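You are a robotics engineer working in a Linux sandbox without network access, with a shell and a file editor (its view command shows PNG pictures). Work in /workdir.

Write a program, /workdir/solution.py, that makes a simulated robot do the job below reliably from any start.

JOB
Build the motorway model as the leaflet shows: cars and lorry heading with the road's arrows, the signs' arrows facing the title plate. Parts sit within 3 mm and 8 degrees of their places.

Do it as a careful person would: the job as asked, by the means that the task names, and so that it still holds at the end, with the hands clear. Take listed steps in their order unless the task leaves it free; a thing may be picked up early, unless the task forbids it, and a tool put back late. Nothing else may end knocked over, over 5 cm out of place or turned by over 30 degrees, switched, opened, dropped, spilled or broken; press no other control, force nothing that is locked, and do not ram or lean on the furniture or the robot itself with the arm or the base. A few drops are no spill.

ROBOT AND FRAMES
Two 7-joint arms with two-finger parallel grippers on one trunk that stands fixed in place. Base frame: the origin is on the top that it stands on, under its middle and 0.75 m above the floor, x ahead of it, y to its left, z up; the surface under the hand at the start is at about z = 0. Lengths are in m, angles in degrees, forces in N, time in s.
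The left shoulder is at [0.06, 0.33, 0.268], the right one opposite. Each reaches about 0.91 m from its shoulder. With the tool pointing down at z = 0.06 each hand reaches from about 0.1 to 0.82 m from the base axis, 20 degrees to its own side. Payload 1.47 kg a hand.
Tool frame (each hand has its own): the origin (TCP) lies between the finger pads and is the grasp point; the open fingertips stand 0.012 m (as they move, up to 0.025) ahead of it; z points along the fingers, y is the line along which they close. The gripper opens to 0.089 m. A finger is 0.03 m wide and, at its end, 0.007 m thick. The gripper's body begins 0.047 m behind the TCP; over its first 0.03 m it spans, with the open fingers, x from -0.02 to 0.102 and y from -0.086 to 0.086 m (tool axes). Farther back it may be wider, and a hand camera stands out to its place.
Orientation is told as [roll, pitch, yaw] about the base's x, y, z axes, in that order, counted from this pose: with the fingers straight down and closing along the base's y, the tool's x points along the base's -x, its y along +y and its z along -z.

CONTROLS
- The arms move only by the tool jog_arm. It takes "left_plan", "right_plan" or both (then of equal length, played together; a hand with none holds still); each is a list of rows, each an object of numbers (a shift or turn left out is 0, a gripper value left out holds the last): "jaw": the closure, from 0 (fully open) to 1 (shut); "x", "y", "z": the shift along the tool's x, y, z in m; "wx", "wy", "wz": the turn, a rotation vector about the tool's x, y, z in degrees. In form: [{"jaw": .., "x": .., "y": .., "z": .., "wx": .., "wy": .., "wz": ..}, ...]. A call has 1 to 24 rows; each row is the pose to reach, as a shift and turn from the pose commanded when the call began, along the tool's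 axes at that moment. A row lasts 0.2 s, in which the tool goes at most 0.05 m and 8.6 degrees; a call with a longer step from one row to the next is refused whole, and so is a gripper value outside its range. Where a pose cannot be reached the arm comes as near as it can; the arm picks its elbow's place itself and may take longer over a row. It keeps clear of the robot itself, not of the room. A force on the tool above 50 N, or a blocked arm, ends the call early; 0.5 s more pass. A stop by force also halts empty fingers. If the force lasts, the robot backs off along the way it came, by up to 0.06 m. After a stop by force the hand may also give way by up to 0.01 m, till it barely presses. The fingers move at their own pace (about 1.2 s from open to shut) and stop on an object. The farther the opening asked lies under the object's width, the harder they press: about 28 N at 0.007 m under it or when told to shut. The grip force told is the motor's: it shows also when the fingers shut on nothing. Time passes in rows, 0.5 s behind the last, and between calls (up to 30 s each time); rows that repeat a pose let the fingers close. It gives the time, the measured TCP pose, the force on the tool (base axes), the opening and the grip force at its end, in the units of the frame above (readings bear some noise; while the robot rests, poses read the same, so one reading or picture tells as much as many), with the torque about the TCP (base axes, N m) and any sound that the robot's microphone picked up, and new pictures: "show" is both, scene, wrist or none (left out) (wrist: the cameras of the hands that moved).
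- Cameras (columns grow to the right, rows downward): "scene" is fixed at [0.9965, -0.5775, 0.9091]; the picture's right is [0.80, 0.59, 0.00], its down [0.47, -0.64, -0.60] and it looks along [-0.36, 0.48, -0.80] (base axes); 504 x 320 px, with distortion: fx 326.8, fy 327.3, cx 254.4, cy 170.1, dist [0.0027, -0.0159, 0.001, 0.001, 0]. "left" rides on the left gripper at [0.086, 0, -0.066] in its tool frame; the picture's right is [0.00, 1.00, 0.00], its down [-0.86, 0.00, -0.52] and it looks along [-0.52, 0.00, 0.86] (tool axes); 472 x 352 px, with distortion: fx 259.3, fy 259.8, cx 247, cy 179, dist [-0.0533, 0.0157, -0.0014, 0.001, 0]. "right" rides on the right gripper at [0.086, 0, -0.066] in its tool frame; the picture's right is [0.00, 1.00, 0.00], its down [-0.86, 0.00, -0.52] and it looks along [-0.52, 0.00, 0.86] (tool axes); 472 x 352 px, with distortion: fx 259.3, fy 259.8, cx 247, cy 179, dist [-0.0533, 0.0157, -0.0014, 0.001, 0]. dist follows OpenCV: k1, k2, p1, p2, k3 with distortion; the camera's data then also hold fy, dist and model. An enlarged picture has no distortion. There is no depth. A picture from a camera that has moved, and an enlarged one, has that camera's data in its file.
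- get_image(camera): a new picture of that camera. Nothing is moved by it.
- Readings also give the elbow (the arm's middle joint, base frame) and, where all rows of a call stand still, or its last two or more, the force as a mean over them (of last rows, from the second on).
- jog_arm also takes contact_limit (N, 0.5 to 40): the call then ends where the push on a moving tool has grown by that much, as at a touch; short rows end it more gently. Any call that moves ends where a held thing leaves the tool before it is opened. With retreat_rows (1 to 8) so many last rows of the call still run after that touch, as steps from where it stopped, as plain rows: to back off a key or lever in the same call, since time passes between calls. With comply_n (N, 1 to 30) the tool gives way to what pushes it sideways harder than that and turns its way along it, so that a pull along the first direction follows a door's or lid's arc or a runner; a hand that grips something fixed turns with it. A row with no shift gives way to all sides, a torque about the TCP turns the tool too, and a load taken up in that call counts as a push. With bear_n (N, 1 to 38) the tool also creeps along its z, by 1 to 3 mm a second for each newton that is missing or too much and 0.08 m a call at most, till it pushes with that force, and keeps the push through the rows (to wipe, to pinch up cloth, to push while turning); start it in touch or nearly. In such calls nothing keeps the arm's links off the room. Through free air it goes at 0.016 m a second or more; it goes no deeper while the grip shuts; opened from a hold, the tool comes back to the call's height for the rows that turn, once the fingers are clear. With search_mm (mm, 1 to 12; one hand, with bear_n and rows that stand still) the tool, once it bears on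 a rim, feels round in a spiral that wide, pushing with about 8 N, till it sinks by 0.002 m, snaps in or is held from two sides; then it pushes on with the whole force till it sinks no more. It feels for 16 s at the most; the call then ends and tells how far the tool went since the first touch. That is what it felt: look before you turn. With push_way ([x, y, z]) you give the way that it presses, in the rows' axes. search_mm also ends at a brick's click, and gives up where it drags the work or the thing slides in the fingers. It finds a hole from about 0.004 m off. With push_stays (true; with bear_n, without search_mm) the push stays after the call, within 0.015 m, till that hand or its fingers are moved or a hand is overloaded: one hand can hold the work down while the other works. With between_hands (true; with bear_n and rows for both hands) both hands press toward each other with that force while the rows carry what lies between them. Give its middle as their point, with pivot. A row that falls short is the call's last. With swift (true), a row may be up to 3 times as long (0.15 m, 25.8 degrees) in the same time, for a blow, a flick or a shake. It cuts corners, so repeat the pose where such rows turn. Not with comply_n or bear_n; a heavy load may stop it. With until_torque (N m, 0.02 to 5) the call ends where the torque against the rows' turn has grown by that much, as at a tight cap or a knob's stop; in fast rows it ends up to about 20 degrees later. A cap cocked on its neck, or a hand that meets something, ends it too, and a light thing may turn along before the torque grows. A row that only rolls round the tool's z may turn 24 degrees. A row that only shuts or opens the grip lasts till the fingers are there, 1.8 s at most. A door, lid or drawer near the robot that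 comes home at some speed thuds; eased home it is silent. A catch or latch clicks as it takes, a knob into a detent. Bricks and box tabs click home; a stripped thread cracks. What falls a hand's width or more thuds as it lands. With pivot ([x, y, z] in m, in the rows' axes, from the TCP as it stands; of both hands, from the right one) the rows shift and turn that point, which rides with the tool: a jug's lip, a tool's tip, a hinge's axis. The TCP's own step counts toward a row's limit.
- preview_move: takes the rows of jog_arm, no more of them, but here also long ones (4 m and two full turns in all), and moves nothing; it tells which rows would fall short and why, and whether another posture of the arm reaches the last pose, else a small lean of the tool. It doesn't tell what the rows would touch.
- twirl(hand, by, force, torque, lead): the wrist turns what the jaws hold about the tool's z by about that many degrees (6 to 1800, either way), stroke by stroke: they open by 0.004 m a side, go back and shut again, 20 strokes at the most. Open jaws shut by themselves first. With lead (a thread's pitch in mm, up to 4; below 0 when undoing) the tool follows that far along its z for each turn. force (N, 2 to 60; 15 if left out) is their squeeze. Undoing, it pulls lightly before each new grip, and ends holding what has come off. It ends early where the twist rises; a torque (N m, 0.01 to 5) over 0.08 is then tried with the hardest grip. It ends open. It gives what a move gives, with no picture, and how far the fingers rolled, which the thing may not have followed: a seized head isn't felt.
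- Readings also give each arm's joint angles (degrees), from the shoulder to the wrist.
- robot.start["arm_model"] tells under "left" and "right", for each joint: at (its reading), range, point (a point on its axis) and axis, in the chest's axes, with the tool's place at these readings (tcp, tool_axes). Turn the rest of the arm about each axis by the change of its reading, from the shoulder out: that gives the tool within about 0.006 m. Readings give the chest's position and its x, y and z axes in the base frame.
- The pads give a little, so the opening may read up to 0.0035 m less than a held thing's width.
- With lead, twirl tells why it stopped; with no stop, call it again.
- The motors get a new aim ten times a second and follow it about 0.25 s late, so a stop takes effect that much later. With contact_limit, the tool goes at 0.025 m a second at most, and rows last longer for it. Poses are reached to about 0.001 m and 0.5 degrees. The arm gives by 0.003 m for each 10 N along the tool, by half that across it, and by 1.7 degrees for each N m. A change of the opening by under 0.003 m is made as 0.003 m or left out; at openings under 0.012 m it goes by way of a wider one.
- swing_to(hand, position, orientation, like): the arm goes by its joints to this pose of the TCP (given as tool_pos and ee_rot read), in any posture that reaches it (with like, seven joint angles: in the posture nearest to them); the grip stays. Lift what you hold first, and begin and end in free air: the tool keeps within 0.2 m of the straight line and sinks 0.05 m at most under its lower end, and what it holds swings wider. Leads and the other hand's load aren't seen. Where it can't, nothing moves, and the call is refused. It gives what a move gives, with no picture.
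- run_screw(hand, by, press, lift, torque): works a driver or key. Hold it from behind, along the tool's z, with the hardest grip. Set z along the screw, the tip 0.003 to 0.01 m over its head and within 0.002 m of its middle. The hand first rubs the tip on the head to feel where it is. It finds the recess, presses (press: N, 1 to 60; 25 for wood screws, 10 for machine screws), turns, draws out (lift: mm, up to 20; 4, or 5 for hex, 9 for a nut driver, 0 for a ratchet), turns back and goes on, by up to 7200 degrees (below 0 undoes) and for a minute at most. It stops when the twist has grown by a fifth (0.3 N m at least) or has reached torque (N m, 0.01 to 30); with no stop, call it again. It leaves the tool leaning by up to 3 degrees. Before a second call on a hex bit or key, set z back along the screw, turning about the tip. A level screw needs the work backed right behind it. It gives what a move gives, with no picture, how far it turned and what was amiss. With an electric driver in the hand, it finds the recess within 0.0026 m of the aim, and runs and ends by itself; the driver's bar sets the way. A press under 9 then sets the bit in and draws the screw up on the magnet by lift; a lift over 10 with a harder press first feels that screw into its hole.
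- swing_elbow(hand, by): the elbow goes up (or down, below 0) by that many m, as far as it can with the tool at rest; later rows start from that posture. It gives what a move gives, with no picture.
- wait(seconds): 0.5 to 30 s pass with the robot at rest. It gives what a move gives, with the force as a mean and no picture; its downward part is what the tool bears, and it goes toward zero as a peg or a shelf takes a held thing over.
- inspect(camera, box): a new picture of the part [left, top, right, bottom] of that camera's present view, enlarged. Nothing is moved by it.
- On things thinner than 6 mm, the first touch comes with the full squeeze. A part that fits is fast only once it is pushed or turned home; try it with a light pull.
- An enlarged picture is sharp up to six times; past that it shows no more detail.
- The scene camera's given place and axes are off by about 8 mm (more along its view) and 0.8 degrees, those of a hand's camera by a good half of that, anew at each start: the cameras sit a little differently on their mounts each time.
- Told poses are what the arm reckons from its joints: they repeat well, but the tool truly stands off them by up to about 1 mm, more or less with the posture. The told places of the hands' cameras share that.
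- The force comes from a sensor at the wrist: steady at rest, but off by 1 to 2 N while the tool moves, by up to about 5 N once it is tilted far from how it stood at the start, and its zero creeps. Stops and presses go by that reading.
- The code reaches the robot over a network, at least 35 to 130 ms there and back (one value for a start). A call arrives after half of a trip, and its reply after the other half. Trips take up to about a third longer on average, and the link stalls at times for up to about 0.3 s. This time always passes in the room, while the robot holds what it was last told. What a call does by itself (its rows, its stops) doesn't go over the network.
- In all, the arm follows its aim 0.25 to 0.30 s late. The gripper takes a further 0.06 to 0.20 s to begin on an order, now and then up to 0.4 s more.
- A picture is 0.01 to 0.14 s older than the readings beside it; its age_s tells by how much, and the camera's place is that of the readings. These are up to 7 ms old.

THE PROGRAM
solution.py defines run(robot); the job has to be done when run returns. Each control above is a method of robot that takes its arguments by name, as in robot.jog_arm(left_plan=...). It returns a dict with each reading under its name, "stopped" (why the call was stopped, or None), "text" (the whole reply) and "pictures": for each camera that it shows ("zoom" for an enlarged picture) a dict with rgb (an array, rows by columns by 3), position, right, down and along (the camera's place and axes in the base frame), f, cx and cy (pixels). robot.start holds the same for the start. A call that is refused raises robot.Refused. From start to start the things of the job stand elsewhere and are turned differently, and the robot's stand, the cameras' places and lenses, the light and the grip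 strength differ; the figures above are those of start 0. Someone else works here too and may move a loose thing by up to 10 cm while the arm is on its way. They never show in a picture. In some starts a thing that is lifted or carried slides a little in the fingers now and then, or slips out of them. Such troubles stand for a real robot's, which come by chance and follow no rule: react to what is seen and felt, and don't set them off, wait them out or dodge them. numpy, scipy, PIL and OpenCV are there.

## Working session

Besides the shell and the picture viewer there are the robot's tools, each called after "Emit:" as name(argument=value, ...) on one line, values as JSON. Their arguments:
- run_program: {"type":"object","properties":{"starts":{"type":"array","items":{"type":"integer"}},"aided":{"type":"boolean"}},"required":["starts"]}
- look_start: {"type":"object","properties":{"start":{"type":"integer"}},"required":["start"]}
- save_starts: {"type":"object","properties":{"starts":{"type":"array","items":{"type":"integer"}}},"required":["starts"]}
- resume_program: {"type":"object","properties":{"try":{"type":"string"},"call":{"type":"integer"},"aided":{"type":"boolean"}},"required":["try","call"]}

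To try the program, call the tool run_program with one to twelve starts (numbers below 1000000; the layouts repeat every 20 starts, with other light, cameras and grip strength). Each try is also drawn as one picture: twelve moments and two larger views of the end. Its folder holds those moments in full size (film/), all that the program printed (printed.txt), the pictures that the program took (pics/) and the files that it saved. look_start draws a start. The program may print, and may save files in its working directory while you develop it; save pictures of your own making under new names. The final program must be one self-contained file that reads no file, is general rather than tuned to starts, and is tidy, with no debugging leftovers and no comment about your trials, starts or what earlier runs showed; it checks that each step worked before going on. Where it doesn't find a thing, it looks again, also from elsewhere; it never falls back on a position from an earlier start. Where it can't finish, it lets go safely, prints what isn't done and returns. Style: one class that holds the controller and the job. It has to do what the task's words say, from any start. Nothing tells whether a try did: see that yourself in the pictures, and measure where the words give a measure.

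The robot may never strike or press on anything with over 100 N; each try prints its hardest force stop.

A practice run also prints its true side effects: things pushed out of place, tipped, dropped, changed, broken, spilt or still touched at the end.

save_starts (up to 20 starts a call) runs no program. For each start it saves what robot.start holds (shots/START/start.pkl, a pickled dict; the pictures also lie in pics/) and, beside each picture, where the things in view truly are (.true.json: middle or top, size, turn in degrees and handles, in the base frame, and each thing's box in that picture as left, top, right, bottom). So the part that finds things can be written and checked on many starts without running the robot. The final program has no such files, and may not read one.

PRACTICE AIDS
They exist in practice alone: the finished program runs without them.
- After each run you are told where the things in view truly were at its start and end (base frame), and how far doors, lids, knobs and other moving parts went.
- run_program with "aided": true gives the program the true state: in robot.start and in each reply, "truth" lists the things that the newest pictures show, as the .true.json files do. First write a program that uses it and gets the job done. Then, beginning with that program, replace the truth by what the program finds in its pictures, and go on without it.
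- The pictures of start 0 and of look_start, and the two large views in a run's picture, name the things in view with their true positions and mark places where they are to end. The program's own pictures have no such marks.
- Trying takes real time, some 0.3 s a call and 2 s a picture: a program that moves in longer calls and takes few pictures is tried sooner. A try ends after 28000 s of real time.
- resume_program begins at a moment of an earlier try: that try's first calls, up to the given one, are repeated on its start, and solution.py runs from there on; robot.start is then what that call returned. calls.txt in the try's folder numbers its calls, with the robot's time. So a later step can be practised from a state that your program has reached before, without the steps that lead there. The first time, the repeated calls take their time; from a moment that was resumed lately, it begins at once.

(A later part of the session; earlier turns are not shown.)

```bash
cd /workdir; cat src/a_geom.py src/b_shapes.py
```

```text
"""Builds the motorway model of the leaflet with two arms.

Every part has a model of convex solids. Parts are found by matching these models to the
pictures of the hand cameras; grips and paths are chosen by testing a model of the gripper
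against them. Lengths are in metres, except in the tables of shapes, which are in millimetres.
"""
from functools import lru_cache
from itertools import product
from types import SimpleNamespace as Record

import cv2
import numpy as np
from scipy.spatial import ConvexHull, cKDTree
from scipy.spatial.transform import Rotation

MM = 1e-3
HANDS = ("left", "right")
RIDGE = 2  # marks a thin line, which is matched by its middle
HIDDEN = 3  # marks a patch of colour whose border is not matched
UP = np.array([0.0, 0.0, 1.0])


# ---------------------------------------------------------------- poses (4 x 4 matrices)

def unit(v):
    return v / np.maximum(np.linalg.norm(v, axis=-1, keepdims=True), 1e-12)


def frame(place=(0, 0, 0), axes=np.eye(3)):
    place, axes = np.asarray(place, float), np.asarray(axes, float)
    pose = np.zeros(np.broadcast_shapes(place.shape[:-1], axes.shape[:-2]) + (4, 4))
    pose[..., :3, :3], pose[..., :3, 3], pose[..., 3, 3] = axes, place, 1
    return pose


def shift(x=0.0, y=0.0, z=0.0):
    return frame((x, y, z))


def turn(axis, degrees):
    """Poses turned about x, y or z by one angle or many."""
    vector = np.multiply.outer(np.radians(degrees), np.eye(3)["xyz".index(axis)])
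    return frame(axes=Rotation.from_rotvec(vector).as_matrix())


def inverse(pose):
    axes = np.swapaxes(pose[..., :3, :3], -1, -2)
    return frame(-(axes @ pose[..., :3, 3:])[..., 0], axes)


def carry(pose, points):
    return points @ np.swapaxes(pose[..., :3, :3], -1, -2) + pose[..., None, :3, 3]


def nudged(pose, step):
    """The pose shifted and turned along its own axes by (x, y, z, rotation vector)."""
    return pose @ frame(step[..., :3], Rotation.from_rotvec(step[..., 3:]).as_matrix())


def offset(start, end):
    """The step that nudges one pose into another."""
    between = inverse(start) @ end
    turned = Rotation.from_matrix(between[..., :3, :3]).as_rotvec()
    return np.concatenate([between[..., :3, 3], turned], -1)


def adjoint(pose):
    """Maps a step along the axes of a pose to the same step along its parent's axes."""
    axes = pose[:3, :3]
    return np.block([[axes, np.cross(pose[:3, 3], axes.T).T], [np.zeros((3, 3)), axes]])


def doubt(millimetres, degrees):
    """The covariance of a pose with these spreads along and about the axes."""
    return np.diag(np.r_[np.ones(3) * millimetres * MM, np.radians(np.ones(3) * degrees)] ** 2)


def trust(millimetres, degrees, pose):
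    """Weights of a guessed pose with these spreads along and about its parent's axes."""
    turned = adjoint(frame(axes=pose[:3, :3]))
    return turned.T @ np.linalg.inv(doubt(millimetres, degrees)) @ turned


def apart(start, end):
    """The distance and the angle (degrees) between poses."""
    step = offset(start, end)
    return np.linalg.norm(step[..., :3], axis=-1), np.degrees(np.linalg.norm(step[..., 3:], axis=-1))


def heading(pose):
    return np.degrees(np.arctan2(pose[..., 1, 0], pose[..., 0, 0]))


def grid(centre, reach, step):
    """Level points a step apart that reach so far along x and y from the centre."""
    x, y = (np.arange(-(r // step), r // step + 1) * step for r in np.ones(2) * reach)
    return np.stack(np.meshgrid(x, y, 0), -1).reshape(-1, 3) + centre


# ---------------------------------------------------------------- shapes (millimetres)

def solid(colour, corners, rounding=0.0):
    """The hull of the corners, swollen by the rounding."""
    return Record(colour=colour, corners=np.array(corners, float) * MM, rounding=rounding * MM)


def block(colour, x, y, z, rounding=0.0):
    """A box; each extent is a range or a width about zero."""
    spans = [(-s / 2, s / 2) if np.isscalar(s) else s for s in (x, y, z)]
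    return solid(colour, list(product(*[(a + rounding, b - rounding) for a, b in spans])), rounding)


def lathe(colour, profile, sides=16, at=(0, 0)):
    angles = np.arange(sides) * 2 * np.pi / sides
    return solid(colour, [(at[0] + r * np.cos(a), at[1] + r * np.sin(a), z)
                          for r, z in profile for a in angles])


def rod(colour, start, end, radius):
    across = np.linalg.svd(np.subtract(end, start)[None])[2][1:] * 0.01
    return solid(colour, [np.add(p, s * a) for p in (start, end) for a in across for s in (1, -1)],
                 radius)


def peg(colour, x, y, z, width, length, height, chamfer=1.4, taper=2.5):
    levels = [(0, 0), (0, height - taper), (chamfer, height)]
    return solid(colour, [(x + i * (width / 2 - c), y + j * (length / 2 - c), z + h)
                          for c, h in levels for i in (1, -1) for j in (1, -1)])


def patch(colour, normal, level, corners, brighter=0):
    """A flat mark on the face with that normal ("+x", "-z", ...); it may be known to be
    brighter (1) or darker (-1) than what lies round it."""
    axis = "xyz".index(normal[1])
    return Record(colour=colour, brighter=brighter, normal=np.eye(3)[axis] * int(normal[0] + "1"),
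                  corners=np.insert(np.array(corners, float), axis, level, 1) * MM)


def oblong(u, v, width, height):
    return [(u + i * width / 2, v + j * height / 2) for i, j in ((-1, -1), (1, -1), (1, 1), (-1, 1))]


def disc(u, v, radius):
    return [(u + radius * np.cos(a), v + radius * np.sin(a)) for a in np.arange(10) * np.pi / 5]


def inside(planes, points, margin=0.0):
    return (points @ planes[:, :3].T + planes[:, 3]).max(-1) < margin


def hull_edges(body, hull):
    """The edges of a solid with the normals of the two faces that meet there."""
    for face, others in enumerate(hull.neighbors):
        for corner, other in enumerate(others):
            one, two = hull.equations[[face, other], :3]
            if face < other and one @ two < 0.9999:
                start, end = body.corners[np.delete(hull.simplices[face], corner)]
                sharp = one @ two < 0.85 and body.rounding < 1.1 * MM
                yield start, end, one, two, unit(one + two), body.rounding, sharp, 0


def patch_edges(mark):
    following = np.roll(mark.corners, -1, 0)
    sense = 1 if np.cross(mark.corners, following).sum(0) @ mark.normal >= 0 else -1
    for start, end in zip(mark.corners, following[:1] if len(following) == 2 else following):
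        out = sense * unit(np.cross(end - start, mark.normal))
        yield start, end, mark.normal, mark.normal, out, 0.0, True, mark.brighter


def skin(body, hull, spacing):
    """Evenly spread points on a solid, with their normals."""
    corners = body.corners[hull.simplices]
    sides = corners[:, 1:] - corners[:, :1]
    area = np.linalg.norm(np.cross(sides[:, 0], sides[:, 1]), axis=1) / 2
    weight = area + body.rounding * np.linalg.norm(sides, axis=2).max(1) / 2
    index = np.arange(max(int(weight.sum() / spacing ** 2), 4)) + 0.5
    face = np.searchsorted(np.cumsum(weight) / weight.sum(), index / len(index))
    mix = index[:, None] * [0.754878, 0.569840] % 1
    mix = np.where(mix.sum(1, keepdims=True) > 1, 1 - mix, mix)
    normals = hull.equations[face, :3]
    return corners[face, 0] + (mix[..., None] * sides[face]).sum(1) + body.rounding * normals, normals


def build(solids, marks=(), spacing=1.5, grain=2.5, slack=0.7):
    """Samples the edges of a shape at that spacing and its faces at that grain. The true edges
    may lie off them by the slack."""
    hulls = [ConvexHull(body.corners) for body in solids]
    planes = [np.unique(hull.equations.round(7), axis=0) - [0, 0, 0, body.rounding]
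              for body, hull in zip(solids, hulls)]
    edges = [(k, *edge) for k, pair in enumerate(zip(solids, hulls)) for edge in hull_edges(*pair)]
    edges += [(-1, *edge) for mark in marks if mark.brighter != HIDDEN for edge in patch_edges(mark)]
    owner, start, end, one, two, out, rounding, sharp, brighter = map(np.array, zip(*edges))
    counts = np.round(np.linalg.norm(end - start, axis=1) / (spacing * MM) + 0.1).astype(int)
    edge = np.repeat(np.arange(len(edges)), counts)
    part_way = np.concatenate([(np.arange(n) + 0.5) / max(n, 1) for n in counts])[:, None]
    points, normals, colours = [], [], []
    for k, (body, hull) in enumerate(zip(solids, hulls)):
        spots, facing = skin(body, hull, grain * MM)
        bare = np.ones(len(spots), bool)
        for other in planes[:k] + planes[k + 1:]:
            bare &= ~inside(other, spots + 0.2 * MM * facing)
        paint = np.full(len(spots), body.colour, dtype="U8")
        for mark in (m for m in marks if len(m.corners) > 2):
            flat = np.abs(mark.normal) < 0.5
            border = (mark.corners[:, flat] / MM).astype(np.float32)
            near = (facing @ mark.normal > 0.9) & (np.abs((spots - mark.corners[0]) @ mark.normal) < MM)
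            for i in np.flatnonzero(near):
                if cv2.pointPolygonTest(border, tuple(spots[i, flat] / MM), False) > 0:
                    paint[i] = mark.colour
        points.append(spots[bare]), normals.append(facing[bare]), colours.append(paint[bare])
    corners = np.concatenate([body.corners + body.rounding * way for body in solids
                              for way in np.r_[np.eye(3), -np.eye(3)]])
    samples = start[edge] + part_way * (end - start)[edge]
    cloud = np.concatenate([samples + (rounding[:, None] * out)[edge], *points])
    return Record(
        planes=planes, corners=corners[ConvexHull(corners).vertices],
        box=np.array([[corners.min(0), corners.max(0)]]), size=np.ptp(corners, axis=0),
        middle=(corners.min(0) + corners.max(0)) / 2, slack=slack * MM,
        cloud=cloud[np.unique(np.floor(cloud / (4 * MM)), axis=0, return_index=True)[1]],
        skin=np.concatenate(points), normals=np.concatenate(normals), paint=np.concatenate(colours),
        points=samples, along=unit(end - start)[edge], one=one[edge], two=two[edge], out=out[edge],
        rounding=rounding[edge], sharp=sharp[edge], brighter=brighter[edge], owner=owner[edge])


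def middle_of(shape, pose):
    return carry(pose, shape.middle[None])[..., 0, :]


def resting(shape, turned):
    """The turned shape on the plane z = 0, its middle over the origin."""
    x, y, _ = middle_of(shape, turned)
    return shift(-x, -y, -carry(turned, shape.corners)[:, 2].min()) @ turned


def box_gap(points, boxes):
    """The distance of points from the nearest of some boxes, each given by two corners."""
    points, nearest = np.moveaxis(points, -1, 0).astype(np.float32, order="C"), np.inf
    for low, high in boxes.astype(np.float32):
        nearest = np.minimum(nearest, sum((p - p.clip(a, b)) ** 2 for p, a, b in zip(points, low, high)))
    return np.sqrt(nearest)


# ---------------------------------------------------------------- the kit

# The leaflet's steps: each part's name, its place on the base (mm) and its turn there.
STEPS = [
    [("hedge", 0, y, 0, 0) for y in (96, 0, -96)],
    [("white car", -68, 35, 0, 180), ("yellow car", -68, -50, 0, 180), ("red car", 34, -45, 0, 0)],
    [("lorry", 68, 30, 0, 0)],
    [("container", 68, 16, 12, 0)],
    [("tree", x, y, 0, 0) for x, y in ((-110, -8), (-110, -98), (110, -70))],
    [("post", x, 100, 0, 0) for x in (110, -110)],
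    [("beam", 0, 100, 64, 0)],
    [("blue sign", -66, 100, 82, 0), ("green sign", 0, 100, 82, 0), ("orange sign", 66, 100, 82, 0)],
    [("lamp", 0, y, 0, 0) for y in (48, -48)],
]
SIDES = ((1, "+x"), (-1, "-x"))


def car(colour):
    cabin = [(s * 7.7, y, z) for s in (1, -1)
             for y, z in ((9.65, 10.8), (-20.3, 10.8), (3.2, 16), (-18.25, 16))]
    return build([block(colour, 18, 44, (0, 10.8), 1.4), solid("dark", cabin),
                  block(colour, 16.3, (-18.25, 3.2), (16, 17), 0.3)],
                 [patch("dark", side, s * 9.1, disc(y, 3.75, 3.75), -1)
                  for s, side in SIDES for y in (13.5, -13.5)])


def lorry():
    windows = [patch("dark", side, s * 12.3, oblong(38.6, 26.9, 9.5, 8), -1) for s, side in SIDES]
    return build([block("dark", 24, 92, (0, 12)), block("red", 24.2, (23, 46), (12, 36), 2.5),
                  peg("dark", 0, -14, 12, 6, 16, 8)],
                 windows + [patch("dark", "+y", 46.2, oblong(0, 27.3, 21, 9), -1)])


def tree():
    crown = [(17.2 * np.cos(a), 39.8 + 17 * np.sin(a)) for a in np.radians(np.arange(-75, 76, 30))]
    return build([lathe("brown", [(9.6, 0), (9.6, 8), (8.8, 9.6), (3.6, 14)]),
                  rod("brown", (0, 0, 12), (0, 0, 28), 3), lathe("green", crown, 12)], slack=1.2)


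def post():
    return build([block("grey", 22, 22, (0, 13), 1), block("grey", 12, 12, (11, 64), 1),
                  peg("grey", 0, 0, 64, 6, 6, 11, 1.2, 2)])


def beam():
    nodes = [(x, 17 if k % 2 else 1.4) for k, x in enumerate(np.linspace(-118.5, 118.5, 17))]
    braces = [patch("grey", side, s * 7.8, nodes[k:k + 2], RIDGE)
              for s, side in ((1, "+y"), (-1, "-y")) for k in range(16)]
    rails = [patch("grey", "+z", 18, [(-118, y), (118, y)], RIDGE) for y in (7.2, -7.2)]
    holes = [patch("dark", side, z, oblong(x, 0, 6.7, 6.7), -1)
             for side, z in (("+z", 18), ("-z", 0)) for x in (110, -110)]
    pegs = [peg("grey", x, 0, 18, 14.2, 6.2, 8) for x in (-66, 0, 66)]
    return build([block("grey", 238, 16.1, (0, 18))] + pegs, braces + rails + holes, 2, 3, 1.0)


def sign(colour):
    return build([block("grey", 28, 15, (0, 12), 0.4), block(colour, 50, 3, (12, 42.3), 0.4)])


def lamp():
    arms = [rod("grey", (0, 0, 76), (x, 0, 88), 1.25) for x in (20, -20)]
    heads = [block("grey", x, 4.1, (87.5, 90), 0.8) for x in ((19.4, 29), (-29, -19.4))]
    return build([block("grey", 15, 15, (0, 14.7), 0.4), rod("grey", (0, 0, 13), (0, 0, 77), 1.8)]
                 + arms + heads, grain=2)


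def base_pegs():
    return [lathe("grey", [(3, 0), (3, 5), (1.6, 8)], 12, (x, y)) if name == "tree" else
            peg("grey", x, y, 0, *((7, 7) if name in ("post", "lamp") else (6, 16)), 8)
            for step in STEPS for name, x, y, z, _ in step if z == 0]


def model_base(pegs):
    """The origin is the middle of its top; the title plate is on the side towards -y."""
    arrow = [(-2, -13.1), (2, -13.1), (2, 1.8), (6.8, 1.8), (0, 15.6), (-6.8, 1.8), (-2, 1.8)]
    marks = [patch("road", "+z", 0, oblong(x, 0, 77, 260), HIDDEN) for x in (49.5, -49.5)]
    for s in (1, -1):
        marks += [patch("white", "+z", 0, [(s * x, -128), (s * x, 128)], RIDGE) for x in (14, 86)]
        marks += [patch("white", "+z", 0, [(s * 50, y - 7), (s * 50, y + 7)], RIDGE)
                  for y in range(121, -120, -34)]
        marks += [patch("white", "+z", 0, [(s * x + u, y + s * v) for u, v in arrow], 1)
                  for x, y in ((32, 100), (32, -100), (68, 105), (68, -105))]
    return build([block("grass", 260, 260, (-16, 0))] + pegs, marks, 2, 8)


def work_mat():
    return build([block("mat", 320, 880, (-6, 0))], (), 8, 20)


def leaflet():
    """The origin is the middle of the board's lower edge; y runs up its face."""
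    lines = [[(x, 7), (x, 272)] for x in (-203, -102, 0, 102, 203)]
    lines += [[(-203, y), (203, y)] for y in (7, 95, 184, 272)]
    return build([block("white", 420, (0, 302), (-4, 0))],
                 [patch("dark", "+z", 0, line, -RIDGE) for line in lines]
                 + [patch("road", "+z", 0, oblong(152.5, 45, 69, 70), -1)], 6, 15)


def kind(shape, folds, lying, holds, alike=(), mark=None, tips=None, peg_height=8):
    """A kind of part.

    folds: how many ways round it fits its place (12 for a round one).
    lying: the turns by which it may lie, besides standing.
    holds: for each pair of faces to grip, the axis across them, their distance, their extents
        along the other two axes, and a cost.
    alike: turns that leave its outline much the same.
    mark: a face, its level and a line across what tells the turns apart: a socket or an arrow.
    tips: the axis about which it falls upright by itself when it is let go leaning."""
    about = frame(shape.middle)
    turns = turn("z", np.arange(folds) * 360 / folds)
    rests = [resting(shape, turn(*way)) for way in [("z", 0), *lying]]
    alike = [about @ turn(*way) @ inverse(about) for way in [("z", 0), *alike]]
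    return Record(
        shape=shape, folds=folds, turns=turns, holds=holds, rests=rests, alike=alike,
        ups=np.array([(rest @ way)[2, :3] for rest in rests for way in [*turns, *alike]]),
        sweeps=[360 // folds * (folds < 12)] + [360] * len(lying),
        leans=[resting(shape, turn(tips, angle)) for angle in (25, -25) if tips],
        mark=mark and patch("dark", *mark), peg_height=peg_height * MM, grips=None)


def laid(kind, pose, level):
    """The nearest pose in which a part rests on a floor at this level."""
    up = pose[:3, :3] @ kind.ups[np.argmax(kind.ups @ pose[2, :3])]
    righting = Rotation.from_rotvec(unit(np.cross(up, UP)) * np.arccos(min(up[2], 1)))
    x, y, _ = middle_of(kind.shape, pose)
    return shift(x, y, level) @ resting(kind.shape, frame(axes=righting.as_matrix()) @ pose)


def kit():
    sides = [("y", 90), ("y", -90), ("y", 180)]
    socket = ("-z", 0, [(0, -21), (0, 21)])
    kinds = {
        "hedge": kind(build([block("green", 16, 56, (0, 16), 2)]), 2, sides[::2],
                      [("x", 16, (-20, 20), (2, 14), 0), ("y", 56, (-6, 6), (2, 14), 2.5)],
                      sides, socket, "y"),
        "lorry": kind(lorry(), 1, sides[:2] + [("x", 160)],
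                      [("x", 24, (-20, 30), (0, 12), 0), ("x", 24, (25, 44), (12, 34), 0),
                       ("z", 36, (-10, 10), (25, 44), 1)], tips="y"),
        "container": kind(build([block("blue", 23.1, 61, (0, 25.9))]), 2, sides[::2] + [("x", 90)],
                          [("x", 23, (-20, 20), (0, 26), 0), ("y", 61, (-11, 11), (0, 26), 1.5)],
                          sides, socket, "y"),
        "tree": kind(tree(), 12, [("y", 78)], [("x", 34, (-4, 4), (36, 44), 0)]),
        "post": kind(post(), 4, [("y", 96)],
                     [("x", 12, (-5, 5), (16, 62), 0), ("z", 75, (-2, 2), (-2, 2), 2)]),
        "beam": kind(beam(), 2, [("x", 90)],
                     [("y", 15.4, (-45, 45), (0, 18), 0), ("z", 18, (12, 54), (-7, 7), 2)],
                     tips="x", peg_height=11),
        "lamp": kind(lamp(), 2, [("x", 93)],
                     [("y", 3.6, (-1, 1), (48, 86), 0), ("x", 3.6, (-1, 1), (20, 70), 1),
                      ("x", 15, (-7, 7), (0, 14), 1)]),
    }
    for colour in ("white", "yellow", "red"):
        kinds[colour + " car"] = kind(
            car(colour), 1, sides,
            [("x", 18, (-18, 18), (1.4, 9.4), 0), ("y", 44, (-7, 7), (1.4, 9.4), 2.5)],
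            [("z", 180), ("y", 180), ("x", 180)], tips="y")
    for name, colour in (("blue", "blue"), ("green", "teal"), ("orange", "orange")):
        kinds[name + " sign"] = kind(
            sign(colour), 1, [("x", 101)],
            [("y", 3, (-20, 20), (15, 42), 0), ("x", 50, (-1, 1), (13, 42), 1.5)],
            [("z", 180)], ("-y", -1.5, [(-20, 28), (20, 28)]))
    return kinds
```

```bash
cd /workdir; cat src/c_vision.py src/d_search.py
```

```text
# ---------------------------------------------------------------- pictures

DARK = 25.0  # added to the brightness that contrasts are measured against


def project(view, points):
    """Pixels and depths of points given in the camera's axes."""
    depth = np.maximum(points[..., 2], 1e-3)
    return points[..., :2] / depth[..., None] * view.f + view.centre, depth


def in_picture(view, pixels, border=2):
    rows, columns = view.image.shape[:2]
    return ((pixels[..., 0] > border) & (pixels[..., 0] < columns - 1 - border)
            & (pixels[..., 1] > border) & (pixels[..., 1] < rows - 1 - border))


def hidden(planes, points, eye, margin):
    """Whether a solid, swollen by the margin, stands between the points and the eye."""
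    near = points @ planes[:, :3].T + planes[:, 3] - margin
    far = planes[:, :3] @ eye + planes[:, 3] - margin
    crossing = near / np.where(np.abs(near - far) < 1e-12, 1e-12, near - far)
    enters = np.where(near > 0, np.where(far > 0, 2, crossing), 0).max(1)
    return enters < np.where((near <= 0) & (far > 0), crossing, 1).min(1)


def unblocked(points, eye, blockers):
    """Which points no blocker, a shape with its pose in the points' axes, hides."""
    clear = np.ones(len(points), bool)
    for shape, pose in blockers:
        back = inverse(pose)
        spots, source = carry(back, points), carry(back, eye[None])[0]
        miss = np.linalg.norm(np.cross(shape.middle - source, unit(spots - source)), axis=1)
        near = np.flatnonzero(miss < np.linalg.norm(shape.size) / 2 + 2 * MM)
        for planes in shape.planes if len(near) else ():
            clear[near[hidden(planes, spots[near], source, 0.8 * MM)]] = False
    return clear


def facing_edges(shape, eye, index=slice(None)):
    """For one eye or many: which edge samples show, where they lie and which way is across them."""
    sight = unit(eye[..., None, :] - shape.points[index])
    one, two = (shape.one[index] * sight).sum(-1), (shape.two[index] * sight).sum(-1)
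    rim = (one > 0) != (two > 0)
    across = unit(np.cross(shape.along[index], sight))
    across *= np.where((across * shape.out[index]).sum(-1) < 0, -1, 1)[..., None]
    bulge = np.where(rim[..., None], across, shape.out[index])
    shown = rim | shape.sharp[index] & (np.minimum(one, two) > 0.15)
    return shown, shape.points[index] + shape.rounding[index, None] * bulge, across


def visible(shape, pose, view, points, shown, owner=-1):
    """Which of the shown points lie in the view, hidden by no solid but their owner."""
    seen = inverse(view.pose) @ pose
    eye = inverse(seen)[:3, 3]
    pixels, depth = project(view, carry(seen, points))
    keep = shown & in_picture(view, pixels, 3) & (depth > 0.02)
    for k, planes in enumerate(shape.planes):
        rest = keep & (owner != k)
        keep[rest] = ~hidden(planes, points[rest], eye, -0.25 * MM)
    blockers = [(other, inverse(pose) @ place) for other, place in view.blockers]
    keep[keep] = unblocked(points[keep], eye, blockers)
    return keep, pixels[keep], depth[keep]


def outline(shape, pose, view):
    """The edge samples that the view shows, with pixels, normals and how a step moves them."""
    seen = inverse(view.pose) @ pose
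    shown, points, across = facing_edges(shape, inverse(seen)[:3, 3])
    keep, pixels, depth = visible(shape, pose, view, points, shown, shape.owner)
    across, points = across[keep], points[keep]
    tilt = (across @ seen[:3, :3].T)[:, :2]
    gain = view.f / depth / np.linalg.norm(tilt, axis=1)
    return Record(index=np.flatnonzero(keep), pixels=pixels, normals=unit(tilt), gain=gain,
                  slope=np.c_[across, np.cross(points, across)] * gain[:, None])


def contrast(view, line, brighter, reach):
    """How sharply the picture changes across each edge sample, pixel by pixel along its normal."""
    steps = np.arange(-reach - 3, reach + 4)
    along = line.normals[:, ::-1] * [-1, 1]
    profile = 0
    for aside in (-1.5, 0, 1.5):
        spots = (line.pixels + aside * along)[:, None] + steps[:, None] * line.normals[:, None]
        profile = profile + cv2.remap(view.image, spots.astype(np.float32), None, cv2.INTER_LINEAR,
                                      borderMode=cv2.BORDER_REPLICATE)
    light = profile[..., 0]
    change = (profile[:, 2:-4] - profile[:, 4:-2]) / 2
    ridge = (light[:, 2:-4] + light[:, 3:-3] + light[:, 4:-2]) / 6 - (light[:, :-6] + light[:, 6:]) / 4
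    kind = brighter[:, None]
    strength = np.where(kind == 0, np.linalg.norm(change, axis=2),
                        np.sign(kind) * np.where(np.abs(kind) == RIDGE, ridge, change[..., 0]))
    return np.maximum(strength, 0) / (light.mean(1, keepdims=True) + 3 * DARK)


def match(view, line, brighter, spread):
    """Each sample's distance to the likeliest edge within about the spread (pixels), and that
    edge's worth from 0 to 1."""
    reach = int(2.5 * spread) + 2
    strength = contrast(view, line, brighter, reach)
    before, here, after = strength[:, :-2], strength[:, 1:-1], strength[:, 2:]
    peak = (here >= before) & (here > after)
    place = np.arange(1 - reach, reach) + np.clip(
        0.5 * (after - before) / np.maximum(2 * here - before - after, 1e-6), -0.5, 0.5)
    worth = peak * here ** 2 / (here ** 2 + view.faint ** 2)
    rank = worth * (here + 1e-6) ** 0.3 * np.exp(-0.5 * (place / spread) ** 2)
    best = np.arange(len(rank)), rank.argmax(1)
    return place[best], worth[best]


def fit(shape, pose, views, guess, weights, spreads=(3, 2, 1, 0.5, 0.3)):
    """Moves a pose till the shape's edges lie on those in the views.

    The guess holds the pose with its weights; the spreads (mm) tell how far off the edges are
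    sought in each round."""
    result = Record(pose=pose, weights=np.zeros((6, 6)), support=0.0, count=0)
    for spread in spreads:
        slopes, gaps, worths, scales = [], [], [], []
        for view in views:
            line = outline(shape, result.pose, view)
            if len(line.index):
                scale = max(spread * MM * np.median(line.gain), 0.9)
                gap, worth = match(view, line, shape.brighter[line.index], scale)
                slopes.append(line.slope), gaps.append(gap), worths.append(worth)
                scales.append(np.full(len(gap), scale))
        if not slopes:
            break
        slope, gap, worth, scale = map(np.concatenate, (slopes, gaps, worths, scales))
        pull, step = offset(result.pose, guess), np.zeros(6)
        for narrowing in (1.0, 0.8, 0.6, 0.6):
            weight = worth / (1 + ((gap - slope @ step) / (narrowing * scale)) ** 2) ** 2 / scale ** 2
            result.weights = slope.T @ (slope * weight[:, None]) / 2
            step = np.linalg.solve(result.weights + weights, slope.T @ (weight * gap) / 2 + weights @ pull)
        result.pose, result.count = nudged(result.pose, step), len(gap)
        result.support = np.mean(worth * np.exp(-0.5 * ((gap - slope @ step) / scale) ** 2))
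    return result


def with_blockers(view, blockers):
    return Record(**{**vars(view), "blockers": blockers, "clear": None})


def showing(shape, pose, views):
    """The nearest few of the views that have a shape at this pose in their picture."""
    middle = middle_of(shape, pose)
    near = [view for view in views if np.linalg.norm(view.pose[:3, 3] - middle) < 0.55
            and in_picture(view, project(view, carry(inverse(view.pose), middle[None])[0])[0], 0)]
    return sorted(near, key=lambda view: np.linalg.norm(view.pose[:3, 3] - middle) / view.f)[:4]


def camera_pose(picture):
    axes = np.array([picture["right"], picture["down"], picture["along"]]).T
    return frame(picture["position"], Rotation.from_matrix(axes).as_matrix())


def develop(picture):
    """A view without distortion, as brightness and two colour differences."""
    rgb, f, centre = picture["rgb"], picture["f"], np.array([picture["cx"], picture["cy"]])
    if "dist" in picture:
        lens = np.array([[f, 0, centre[0]], [0, picture["fy"], centre[1]], [0, 0, 1]])
        ideal = np.array([[f, 0, centre[0]], [0, f, centre[1]], [0, 0, 1]])
        rgb = cv2.undistort(rgb, lens, np.array(picture["dist"], float), None, ideal)
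    smooth = cv2.GaussianBlur(rgb.astype(np.float32), (0, 0), 0.7)
    image = smooth @ np.float32([[0.3, 1, 0.5], [0.5, -1, 0.5], [0.2, 0, -1]])
    change = np.linalg.norm(image[:, 2:] - image[:, :-2], axis=2) / 2
    grain = np.median(change / (image[:, 1:-1, 0] + DARK))
    return Record(rgb=smooth, image=image, f=f, centre=centre, faint=max(2 * grain, 0.008), maps={},
                  told=camera_pose(picture), pose=camera_pose(picture), blockers=[], clear=None)


# ---------------------------------------------------------------- searching

# Each paint looks like some mix of two colours, give or take a spread in hue.
PAINTS = {
    "grey": ((105, 119, 127), (125, 126, 122), 0.08), "white": ((125, 141, 149), (150, 151, 146), 0.08),
    "dark": ((33, 38, 45), (42, 42, 42), 0.12), "road": ((50, 58, 66), (70, 73, 74), 0.08),
    "grass": ((42, 75, 36), (68, 85, 62), 0.1), "green": ((40, 85, 36), (58, 80, 52), 0.11),
    "red": ((150, 32, 30), (95, 55, 55), 0.14), "yellow": ((170, 140, 25), (135, 120, 60), 0.12),
    "blue": ((22, 55, 140), (60, 100, 140), 0.14), "teal": ((8, 85, 58), (45, 90, 78), 0.13),
    "orange": ((165, 88, 15), (150, 105, 50), 0.13), "brown": ((52, 44, 38), (46, 44, 42), 0.09),
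    "mat": ((76, 71, 60), (160, 122, 80), 0.06),
}
BINS = 8  # directions of edges


def hue(rgb):
    logs = np.log(np.asarray(rgb, np.float32) + 8)
    return logs[..., ::2] - logs[..., 1:2]


def swell(image, radius):
    size = 2 * int(radius) + 1
    return cv2.dilate(image, cv2.getStructuringElement(cv2.MORPH_ELLIPSE, (size, size)))


def paint_map(view, paint):
    """How well each pixel agrees with a paint, from 0 to 1."""
    if paint not in view.maps:
        first, second, spread = PAINTS[paint]
        away, way = hue(view.rgb) - hue(first), hue(second) - hue(first)
        away -= np.clip(away @ way / (way @ way), 0, 1)[..., None] * way
        misfit = (away ** 2).sum(-1) / spread ** 2
        lighter = np.log((view.rgb.sum(-1) + 24) / (sum(first) + 24))
        misfit += (np.maximum(lighter - 0.7, 0) / 0.5) ** 2 * (paint in ("dark", "brown"))
        misfit += (np.maximum(-lighter - 0.8, 0) / 0.3) ** 2
        view.maps[paint] = np.exp(-misfit / 2).astype(np.float32)
    return view.maps[paint]


def edge_maps(view, radius):
    """For each direction, how clear an edge runs that way within the radius of each pixel."""
    if radius not in view.maps:
        dx, dy = (cv2.Sobel(view.image, -1, *order, ksize=1) / 2 for order in ((1, 0), (0, 1)))
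        double = (dx * dx - dy * dy).sum(-1) + 2j * (dx * dy).sum(-1)
        strength = np.sqrt(np.abs(double)) / (view.image[..., 0] + DARK)
        angle = np.angle(double) / 2
        grid = np.stack(np.meshgrid(*map(np.arange, strength.shape[::-1])), -1).astype(np.float32)
        normal = np.stack([np.cos(angle), np.sin(angle)], -1).astype(np.float32)
        worth = strength ** 2 / (strength ** 2 + (2 * view.faint) ** 2)
        for side in (1, -1):
            worth *= strength >= cv2.remap(strength, grid + side * normal, None, cv2.INTER_LINEAR)
        maps = np.array([swell((worth * np.maximum(np.cos(2 * (angle - k * np.pi / BINS)), 0) ** 2)
                               .astype(np.float32), radius) for k in range(BINS)])
        maps = np.array([cv2.GaussianBlur(m, (0, 0), 0.4 * radius) for m in maps])
        maps -= 0.5 * cv2.GaussianBlur(maps.mean(0), (0, 0), 3.0 * radius)
        view.maps[radius] = maps.astype(np.float16)
    return view.maps[radius]


def direction_bins(normals):
    return np.round(np.arctan2(normals[..., 1], normals[..., 0]) * BINS / np.pi).astype(int) % BINS


def sample(image, pixels):
    rows, columns = image.shape[-2:]
    return image[..., np.clip(pixels[..., 1] + 0.5, 0, rows - 1).astype(int),
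                 np.clip(pixels[..., 0] + 0.5, 0, columns - 1).astype(int)]


def sees(view, points, border=6):
    """Which points near the table the view shows past what blocks it."""
    if view.clear is None:
        rows, columns = view.image.shape[:2]
        pixels = np.stack(np.meshgrid(np.arange(0, columns, 4), np.arange(0, rows, 4)), -1)
        rays = np.insert((pixels - view.centre) / view.f, 2, 1, -1) @ view.pose[:3, :3].T
        eye = view.pose[:3, 3]
        ground = eye + rays * (eye[2] - 0.025) / np.maximum(-rays[..., 2:], 0.1)
        view.clear = unblocked(ground.reshape(-1, 3), eye, view.blockers).reshape(pixels.shape[:2])
    pixels, depth = project(view, carry(inverse(view.pose), points))
    return in_picture(view, pixels, border) & sample(view.clear, pixels / 4), pixels, depth


def appraise(shape, pose, views):
    """How well the edges and colours in the views bear out a pose, and how much of it they show."""
    edges, colours, share = [], [], 0.0
    for view in views:
        line = outline(shape, pose, view)
        sight = unit((inverse(pose) @ view.pose)[:3, 3] - shape.skin)
        front = (shape.normals * sight).sum(1) > 0.25
        keep, pixels, _ = visible(shape, pose, view, shape.skin, front)
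        if len(line.index) and keep.any():
            radius = int(np.clip(shape.slack * np.median(line.gain), 1, 3))
            found = sample(edge_maps(view, radius), line.pixels)
            edges.append(found[direction_bins(line.normals), np.arange(len(line.index))])
            colours += [sample(paint_map(view, paint), pixels[shape.paint[keep] == paint])
                        for paint in np.unique(shape.paint[keep])]
            share += keep.sum() / front.sum()
    if not edges:
        return Record(edges=0.0, colours=0.0, share=0.0, score=0.0)
    edges, colours = np.concatenate(edges).mean(dtype=float), np.concatenate(colours).mean(dtype=float)
    return Record(edges=edges, colours=colours, share=share, score=max(edges, 0) * np.sqrt(colours))


def match_tile(shape, poses, spots, view, step):
    """Scores the poses, moved to each of some spots that lie close together, in one view."""
    seen = inverse(view.pose) @ frame(spots.mean(0)) @ poses
    eyes = inverse(seen)[:, :3, 3]
    known, pixels, depth = sees(view, np.r_[spots, spots.mean(0)[None]] + middle_of(shape, poses[0]))
    radius = max(int(round(0.7 * step * view.f / depth[-1])), 1)
    rows, columns = view.image.shape[:2]

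    def mean(maps, layers, points, shown):
        shown[:, 0] = True
        pose, index = np.nonzero(shown)
        at = np.round(project(view, carry(seen, points))[0][pose, index]).astype(np.int32)
        moved = np.round(pixels[:-1] - pixels[-1]).astype(np.int32)
        u, v = (at[:, 0] + moved[:, :1]).clip(0, columns - 1), (at[:, 1] + moved[:, 1:]).clip(0, rows - 1)
        values = maps.take((layers[pose, index].astype(np.int32) * rows + v) * columns + u)
        counts = shown.sum(1)
        return np.add.reduceat(values, np.cumsum(counts) - counts, 1, np.float32) / counts

    shown, points, across = facing_edges(shape, eyes, slice(None, None, len(shape.points) // 200 + 1))
    edges = mean(edge_maps(view, radius), direction_bins(across @ seen[:, :3, :3].swapaxes(1, 2)),
                 points, shown)
    some = slice(None, None, len(shape.skin) // 80 + 1)
    paints, layers = np.unique(shape.paint[some], return_inverse=True)
    shown = (shape.normals[some] * unit(eyes[:, None] - shape.skin[some])).sum(-1) > 0.25
    colours = mean(np.array([paint_map(view, paint) for paint in paints]),
                   np.broadcast_to(layers, shown.shape), shape.skin[some], shown)
    return known[:-1, None] * np.maximum(edges, 0) * np.sqrt(colours), known[:-1]


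def sift(shape, rest, spots, views, step):
    """The spots where the views show the shape's main colour, and edges near by."""
    paints, counts = np.unique(shape.paint, return_counts=True)
    votes, looks = np.zeros(len(spots)), np.zeros(len(spots))
    for view in views:
        known, pixels, depth = sees(view, spots + middle_of(shape, rest))
        if known.any():
            scale = view.f / np.median(depth[known])
            painted = swell(paint_map(view, paints[counts.argmax()]), 1.3 * step * scale + 1)
            width = 2 * int((0.5 * np.median(shape.size) + step) * scale) + 1
            lively = cv2.dilate(edge_maps(view, 1).astype(np.float32).max(0), np.ones((width, width)))
            votes += known * sample((painted > 0.4) & (lively > 0.45), pixels)
            looks += known
    return spots[votes > 0.6 * looks]


def propose(shape, rest, sweep, spots, views, step):
    """Likely poses with their scores: the shape at rest on one of the spots, which are a step
    apart, and turned by up to the sweep (degrees)."""
    radius = np.linalg.norm(carry(rest, shape.corners)[:, :2], axis=1).max()
    count = int(np.ceil(np.radians(sweep) * radius / (1.5 * step))) + 1
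    poses = turn("z", np.arange(count) * sweep / count) @ rest
    tiles = np.unique(np.floor(spots[:, :2] / (9 * step)), axis=0, return_inverse=True)[1].ravel()
    known, _, depths = map(np.array, zip(*[sees(view, spots + middle_of(shape, rest)) for view in views]))
    detail = known * np.array([[view.f] for view in views]) / depths
    found = []
    for tile in (tiles == k for k in np.unique(tiles)):
        results = [match_tile(shape, poses, spots[tile], views[k], step)
                   for k in np.argsort(-detail[:, tile].sum(1))[:2] if known[k, tile].any()]
        if results:
            scores = sum(r[0] for r in results) / (sum(r[1] for r in results)[:, None] + 0.3)
            spot, pose = np.unravel_index(scores.argmax(), scores.shape)
            found.append((scores.max(), frame(spots[tile][spot]) @ poses[pose]))
    return found


def best_fit(shape, guesses, views, millimetres, degrees, spreads, parent=np.eye(4)):
    """The best of the fits from some guesses, with its score. The guesses may be off by so much
    along and about the parent's axes; the first is preferred a little."""
    results = []
    for guess in guesses:
        weights = trust(millimetres, degrees, inverse(parent) @ guess)
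        found = fit(shape, guess, views, guess, weights, spreads)
        verdict = appraise(shape, found.pose, views)
        found.score, found.share = verdict.score, verdict.share
        results.append(found)
    return max(results, key=lambda found: found.score + 0.02 * (found is results[0]))


def likeliest(proposals, count):
    return [pose for _, pose in sorted(proposals, key=lambda proposal: -proposal[0])[:count]]


def seek(shape, rest, sweep, spots, views, step):
    """The best fit of a large thing that rests on one of the spots, in views that may be some
    millimetres off."""
    guesses = likeliest(propose(shape, rest, sweep, spots, views, step), 8)
    return best_fit(shape, guesses or [frame(spots.mean(0)) @ rest], views, (15, 15, 8), (0.7, 0.7, 5),
                    step / MM * np.array([1.2, 0.9, 0.6, 0.4, 0.3]))


def levelled(rest, pose):
    """The nearest pose that is the rest, shifted and turned on the level."""
    upright = pose @ inverse(rest)
    return shift(*upright[:2, 3]) @ turn("z", heading(upright)) @ rest


def overlap(one, pose, other, other_pose):
    """The share of one shape's skin that lies in or on another shape."""
    points = carry(inverse(other_pose) @ pose, one.skin[::3])
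    return np.any([inside(planes, points, 1.5 * MM) for planes in other.planes], axis=0).mean()


def clash(one, pose, other, other_pose):
    """Whether two shapes take up the same room."""
    return max(overlap(one, pose, other, other_pose), overlap(other, other_pose, one, pose)) > 0.1


def mark_sighting(kind, pose, views):
    """How unevenly bright the line of a kind's mark is, if the views show that it is there;
    -1 if they show that it is not; else 0."""
    if not kind.mark:
        return 0
    start, end = kind.mark.corners
    across = np.cross(unit(end - start), kind.mark.normal) * MM
    points = np.concatenate([np.linspace(start, end, 45) + k * across for k in (-1.5, 0, 1.5)])
    best, uneven = 0.6, np.nan
    for view in views:
        sight = (inverse(pose) @ view.pose)[:3, 3] - points.mean(0)
        facing = unit(sight) @ kind.mark.normal
        detail = facing * view.f * MM / np.linalg.norm(sight)
        keep, pixels, _ = visible(kind.shape, pose, view, points, np.ones(len(points), bool))
        if facing > 0.4 and detail > best and keep.all():
            light = sample(view.image[..., 0], pixels).reshape(3, -1).mean(0)
            light = np.convolve(light, np.array([1, 2, 3, 3, 2, 1]) / 12, "valid")
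            shading = np.linspace(light[:3].mean(), light[-3:].mean(), len(light))
            best, uneven = detail, np.ptp(light - shading) / (light.mean() + DARK)
    return uneven if uneven > 0.26 and best > 0.85 else -1 if uneven < 0.16 else 0


def open_ways(kind, fits, views):
    """Of the fits of a part each way round, those that the views leave open, the best first; and
    the normals of the faces that have yet to be seen to tell them apart."""
    fits = sorted(fits, key=lambda found: -found.score - 0.03 * found.pose[2, 2])
    if not kind.mark:
        fits = [found for found in fits if found.score > fits[0].score - 0.09]
        return fits, [side * fits[0].pose[:3, 0] for side in (1, -1) if len(fits) > 1]
    fits = [found for found in fits if found.score > fits[0].score - 0.15]
    marks = [mark_sighting(kind, found.pose, views) for found in fits]
    if max(marks) > 0:
        return [fits[np.argmax(marks)]], []
    unseen = [found for found, mark in zip(fits, marks) if mark == 0]
    normals = [found.pose[:3, :3] @ kind.mark.normal for found in unseen]
    return (sorted(unseen or fits, key=lambda found: -round(found.pose[2, 2])),
            [normal for normal in normals if normal[2] > -0.5])
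```

```bash
cd /workdir; cat src/e_arms.py
```

```text
# ---------------------------------------------------------------- arms and grippers

FULL_OPENING = 0.089
PLAY = 0.011  # how much wider than a part the fingers open
STAND_OFF = 0.085  # how far ahead of the tool a part is when it is looked at before a grip
CAMERA = np.array([0.086, 0.0, -0.066])
WRIST = (0.247, 0.076)  # how far the wrist's axis lies behind the tool's origin, and aside
ARM_LENGTH = 0.643
LINK_RADIUS = 0.048
# Twists of the upper arm, with their costs. The last two turn the shoulder right round.
TWISTS = ((-25, 0.2), (-50, 0.5), (-155, 1.2), (-125, 1.5))
DOWN = turn("y", 180)
# Boxes round the gripper's body, the wrist and the camera (mm, tool axes, the half with y > 0).
BODY = [((-27, 0, -100), (27, 54, -47)), ((-40, 0, -165), (40, 55, -100)),
        ((-46, 0, -290), (46, 46, -165)), ((-62, 0, -127), (-34, 20, -83)),
        ((70, 0, -106), (114, 20, -63)), ((27, 0, -135), (90, 10, -90))]


def arm_model(start, name):
    """An arm at the start. Its camera is told to sit at the mount; the lens is the pose of the
    true camera in the told one's axes."""
    model = start["arm_model"][name]
    chest = frame(start["chest position"], np.transpose(start["chest axes"]))
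    tool = chest @ frame(model["tcp"], Rotation.from_matrix(np.transpose(model["tool_axes"])).as_matrix())
    return Record(name=name, zero=np.radians(model["at"]), limits=np.radians(model["range"]).T,
                  points=carry(chest, np.array(model["point"])),
                  axes=unit(np.array(model["axis"]) @ chest[:3, :3].T), tool=tool,
                  mount=inverse(tool) @ camera_pose(start["pictures"][name]), lens=np.eye(4),
                  aim=tool, load=None, parked=False, failures=[])


def forward(arm, joints):
    """For rows of joint angles: the tool's pose, and a point and the axis of each joint."""
    turns = ((joints - arm.zero)[..., None] * arm.axes).reshape(-1, 3)
    turns = Rotation.from_rotvec(turns).as_matrix().reshape(-1, 7, 3, 3)
    axes, place = np.tile(np.eye(3), (len(joints), 1, 1)), np.zeros(3)
    points, directions = [], []
    for k in range(7):
        points.append(axes @ arm.points[k] + place), directions.append(axes @ arm.axes[k])
        axes = axes @ turns[:, k]
        place = points[-1] - axes @ arm.points[k]
    return frame(place, axes) @ arm.tool, np.stack(points, 1), np.stack(directions, 1)


def reach(arm, tools, near=None, twist=0.0):
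    """Joint angles for tool poses, elbow up, and the strain of each posture (infinite where
    the pose is out of reach). The upper arm keeps the twist of the joints near, or the given one."""
    if near is None:
        x, y = (tools[:, :3, 3] - 0.2 * tools[:, :3, 2] - arm.points[0]).T[:2]
        joints = np.tile([0, 0.3 * np.cos(twist), twist, 1.5, 0, 1.2, 0], (len(tools), 1))
        joints[:, 0] = np.arctan2(y, x) * arm.axes[0, 2] - twist
        roll = inverse(forward(arm, joints)[0]) @ tools
        joints[:, 6] = (np.arctan2(roll[:, 1, 0] - roll[:, 0, 1], roll[:, 0, 0] + roll[:, 1, 1])
                        * (arm.axes[6] @ arm.tool[:3, 2]))
    else:
        joints = np.array(np.broadcast_to(near, (len(tools), 7)))
    for _ in range(12):
        now, points, axes = forward(arm, joints)
        error = np.c_[tools[:, :3, 3] - now[:, :3, 3],
                      0.15 * np.cross(now[:, :3, :3], tools[:, :3, :3], axis=1).sum(2)]
        slopes = np.concatenate([np.cross(axes, now[:, None, :3, 3] - points), 0.3 * axes], 2)
        slopes[:, 2] = 0
        square = slopes.swapaxes(1, 2) @ slopes
        step = (slopes @ np.linalg.solve(square + 1e-4 * np.eye(6), error[..., None]))[..., 0]
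        joints += step / np.maximum(np.abs(step).max(1, keepdims=True) / 0.5, 1)
        joints[:, 3] = np.maximum(joints[:, 3], np.radians(30))
    if near is None:
        joints = (joints + np.pi) % (2 * np.pi) - np.pi
    spare = np.minimum(joints - arm.limits[0], arm.limits[1] - joints).min(1)
    agility = np.sqrt(np.abs(np.linalg.eigvalsh(square)[:, 0]))
    strain = 0.5 * shortfall(spare / np.radians(20)) + 0.3 * shortfall(agility / 0.06)
    return joints, np.where((np.linalg.norm(error, axis=1) < MM) & (spare > 0), strain, np.inf)


def links(arm, joints):
    """The middles of balls that fill the upper arm with its bracket, the forearm and the wrist."""
    _, points, axes = forward(arm, joints)
    shoulder, upper = points[:, 1], unit(points[:, 2] - points[:, 1])
    bracket = [shoulder + along * upper + aside * axes[:, 1] * arm.axes[0, 2]
               for along, aside in product((0, 0.04, 0.08, 0.11), (0, 0.035, 0.065, 0.095))]
    wrist = [points[:, 5] + aside * axes[:, 5] for aside in (-0.05, 0, 0.05)]
    return np.stack([*bracket, *np.linspace(shoulder, points[:, 2], 9)[3:],
                     *np.linspace(points[:, 3], points[:, 4], 9), *wrist], 1)


def cargo(arm, but=None):
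    """Points on what the arm holds, in tool axes, unless that is the part to leave out."""
    if arm.load is None or arm.load is but:
        return np.zeros((0, 3))
    cloud = arm.load.shape.cloud
    return carry(arm.held, cloud[::len(cloud) // 150 + 1])


def shortfall(share):
    """The cost of having only this share of the room that is wished."""
    return (1 / np.clip(share, 0.05, 1) - 1) ** 2


def fingertip(opening):
    """How far the fingertips stand ahead of the tool's origin."""
    return np.sqrt(0.055 ** 2 - (opening / 2 - 0.009) ** 2) - 0.0297


def finger_boxes(opening):
    """Boxes round one finger, from its pad back to its knuckle."""
    half, tip = opening / 2 / MM, fingertip(opening) / MM
    knuckle = 38 + 55 * np.sin(np.arcsin((half - 9) / 55) + 0.54)
    return np.array([((-16, half, tip - 41), (16, half + 7, tip)),
                     ((-9, half, tip - 41), (9, half + 13, tip - 9)),
                     ((-15, half, tip - 75), (15, half + 18, tip - 39)),
                     ((-8, half, tip - 75), (8, half + 33, tip - 46)),
                     ((-8, half, -90), (8, knuckle, tip - 57))]) * MM


def gripper(shut, opened=0.0, drawn_back=0.0):
    """Boxes round the half of the gripper with y > 0, as it opens and then draws back."""
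    one, two = finger_boxes(shut), finger_boxes(max(opened, shut))
    fingers = np.stack([np.minimum(one, two)[:, 0], np.maximum(one, two)[:, 1]], 1)
    boxes = np.concatenate([fingers, np.array(BODY) * MM])
    boxes[:, 0, 2] -= drawn_back
    return boxes


def lattice(boxes):
    """Points on the gripper's boxes and on their mirror images."""
    points = np.concatenate([
        list(product(*[np.linspace(a, b, 2 + int((b - a) / step)) for a, b in box.T]))
        for box, step in zip(boxes, [0.02] + [0.06] * len(boxes))])
    return np.concatenate([points, points * [1, -1, 1]])


def gripper_gap(points, boxes):
    """The distance of points, in tool axes, from the gripper."""
    return box_gap(np.where([False, True, False], np.abs(points), points), boxes)


@lru_cache(None)
def fingers(millimetres):
    """The shape of both fingers at this opening, as far as they block the camera."""
    return build([block("dark", x, sorted(side * y), z) for side in (1, -1)
                  for x, y, z in finger_boxes(millimetres * MM).swapaxes(1, 2) / MM], (), 10, 20)


def grips_of(kind):
    """For each pair of faces of a kind of part: its width, how far the fingers open for it, the
    tool's poses in the part's axes and the cost of each."""
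    if kind.grips is None:
        kind.grips = []
        for hold in kind.holds:
            width = hold[1] * MM
            opened = max(width + PLAY, 0.016)
            poses, costs = map(np.concatenate, zip(*[
                grips_at(kind.shape, hold, opened, tilt, flip)
                for tilt, flip in product(range(-180, 180, 15), (0, 180))]))
            kind.grips += [Record(width=width, opened=opened, poses=turned @ poses, costs=costs)
                           for turned in kind.turns[:(kind.folds + 1) // 2]]
    return kind.grips


def grips_at(shape, hold, opened, tilt, flip):
    """Grips from one direction; they cost more as the pads get less of the faces, or get them
    off balance."""
    name, width, one, two, extra = hold
    axis = "xyz".index(name)
    face = np.array(list(product(*[np.linspace(a, b, 2 + int((b - a) / 2.5)) for a, b in (one, two)])))
    face = np.insert(face, axis, width / 2 if name == "z" else 0, 1)
    across = {"x": turn("z", 90), "y": np.eye(4), "z": turn("x", 90)}[name]
    axes = (across @ turn("y", 180 + tilt) @ turn("z", flip))[:3, :3]
    x, _, z = ((face - face.mean(0)) @ axes).T
    steps = int((x.max() + 10) / 6)
    aside, depth = np.array(list(product(
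        np.arange(-steps, steps + 1) * 6.0,
        np.arange(z.min() + 2.5, z.max() + 13, max(1.5, z.max() / 6))))).T
    bite = np.minimum(15 - np.abs(x - aside[:, None]), depth[:, None] - z)
    touch = (bite > 0) & (depth[:, None] - z < 40)
    count = np.maximum(touch.sum(1), 1)
    most = len(face) * min(1, 30 / (one[1] - one[0])) * min(1, 40 / (two[1] - two[0]))
    lever = np.linalg.norm(touch @ face[:, :2] / count[:, None], axis=1)
    cost = (extra + 1.2 * np.maximum(1 - count / most, 0) + (lever / 20) ** 2
            + (3.5 / np.maximum((bite * touch).max(1), 0.1)) ** 2
            + 0.3 * ((touch @ x / count - aside) / 15) ** 2 + 0.004 * np.abs(depth))
    places = (face.mean(0) + np.outer(aside, axes[:, 0]) + np.outer(depth, axes[:, 2])) * MM
    cheap = cost < extra + 4
    poses = frame(places[cheap] - fingertip(width * MM) * axes[:, 2], axes)
    cloud = carry(inverse(poses), shape.cloud[::len(shape.cloud) // 300 + 1])
    free = ((gripper_gap(cloud - 2 * MM * UP, gripper((width + 2) * MM, opened)).min(1) > 0)
            & (gripper_gap(cloud, gripper(opened, opened, STAND_OFF)).min(1) > 2 * MM))
    return poses[free], cost[cheap][free]


def rough_cost(arm, shape, poses, grips, easy_tilt):
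    """A first cost of each grip on a part at each of some poses: the tool's tilt, and infinite
    where the fingers would be in the floor or the wrist too far from the shoulder."""
    upward = np.einsum("pi,gij->pgj", poses[:, 2], grips.poses)
    tilt = np.degrees(np.arccos(np.clip(-upward[..., 2], -1, 1)))
    lowest = (upward[..., 3] + fingertip(grips.width) * upward[..., 2]
              - 0.016 * np.abs(upward[..., 0]) - grips.opened / 2 * np.abs(upward[..., 1]))
    floor = carry(poses, shape.corners)[..., 2].min(1, keepdims=True)
    span = (carry(inverse(poses), arm.points[:1])
            - grips.poses[:, :3, 3] + WRIST[0] * grips.poses[:, :3, 2])
    along = (span * grips.poses[:, :3, 2]).sum(-1)
    across = np.sqrt(np.maximum((span ** 2).sum(-1) - along ** 2, 0)) - WRIST[1]
    possible = (tilt < 75) & (lowest > floor + 0.7 * MM) & (np.hypot(along, across) < ARM_LENGTH)
    return np.where(possible, (tilt / easy_tilt) ** 2, np.inf)


def stand_off(shape, grip):
    """The grip, drawn back to where the camera has a good view of the part."""
    return grip @ shift(z=middle_of(shape, inverse(grip))[2] - STAND_OFF)


def viewpoints(targets, distance, slants, step=15):
    """Tool poses from which the camera has one of the targets in the middle of its picture."""
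    sights = turn("z", np.arange(0, 360, step))[:, None] @ DOWN @ turn("y", 28 - np.array(slants))
    middle = shift(*CAMERA) @ turn("y", -28) @ shift(z=distance)
    poses = frame(np.reshape(targets, (-1, 1, 3))) @ sights.reshape(-1, 4, 4) @ frame(-middle[:3, 3])
    return poses.reshape(-1, 4, 4)


def in_survey_view(points):
    """Whether points, in the camera's axes, lie well within a survey picture and clear of the
    open fingers."""
    x, y = np.moveaxis(points[..., :2] / np.maximum(points[..., 2:], MM), -1, 0)
    return (np.abs(x) < 0.6) & (np.abs(y) < 0.44) & ((y < 0.1) | (np.abs(x) < 0.35 + y / 3))


def in_steps(start, poses, length, degrees=8):
    """The way from a pose through some others, in steps short enough for a row."""
    steps = []
    for pose in poses:
        distance, angle = apart(start, pose)
        count = int(max(distance / length, angle / degrees)) + 1
        steps += list(nudged(start, np.outer(np.arange(1, count + 1) / count, offset(start, pose))))
        start = pose
    return np.array(steps)
```

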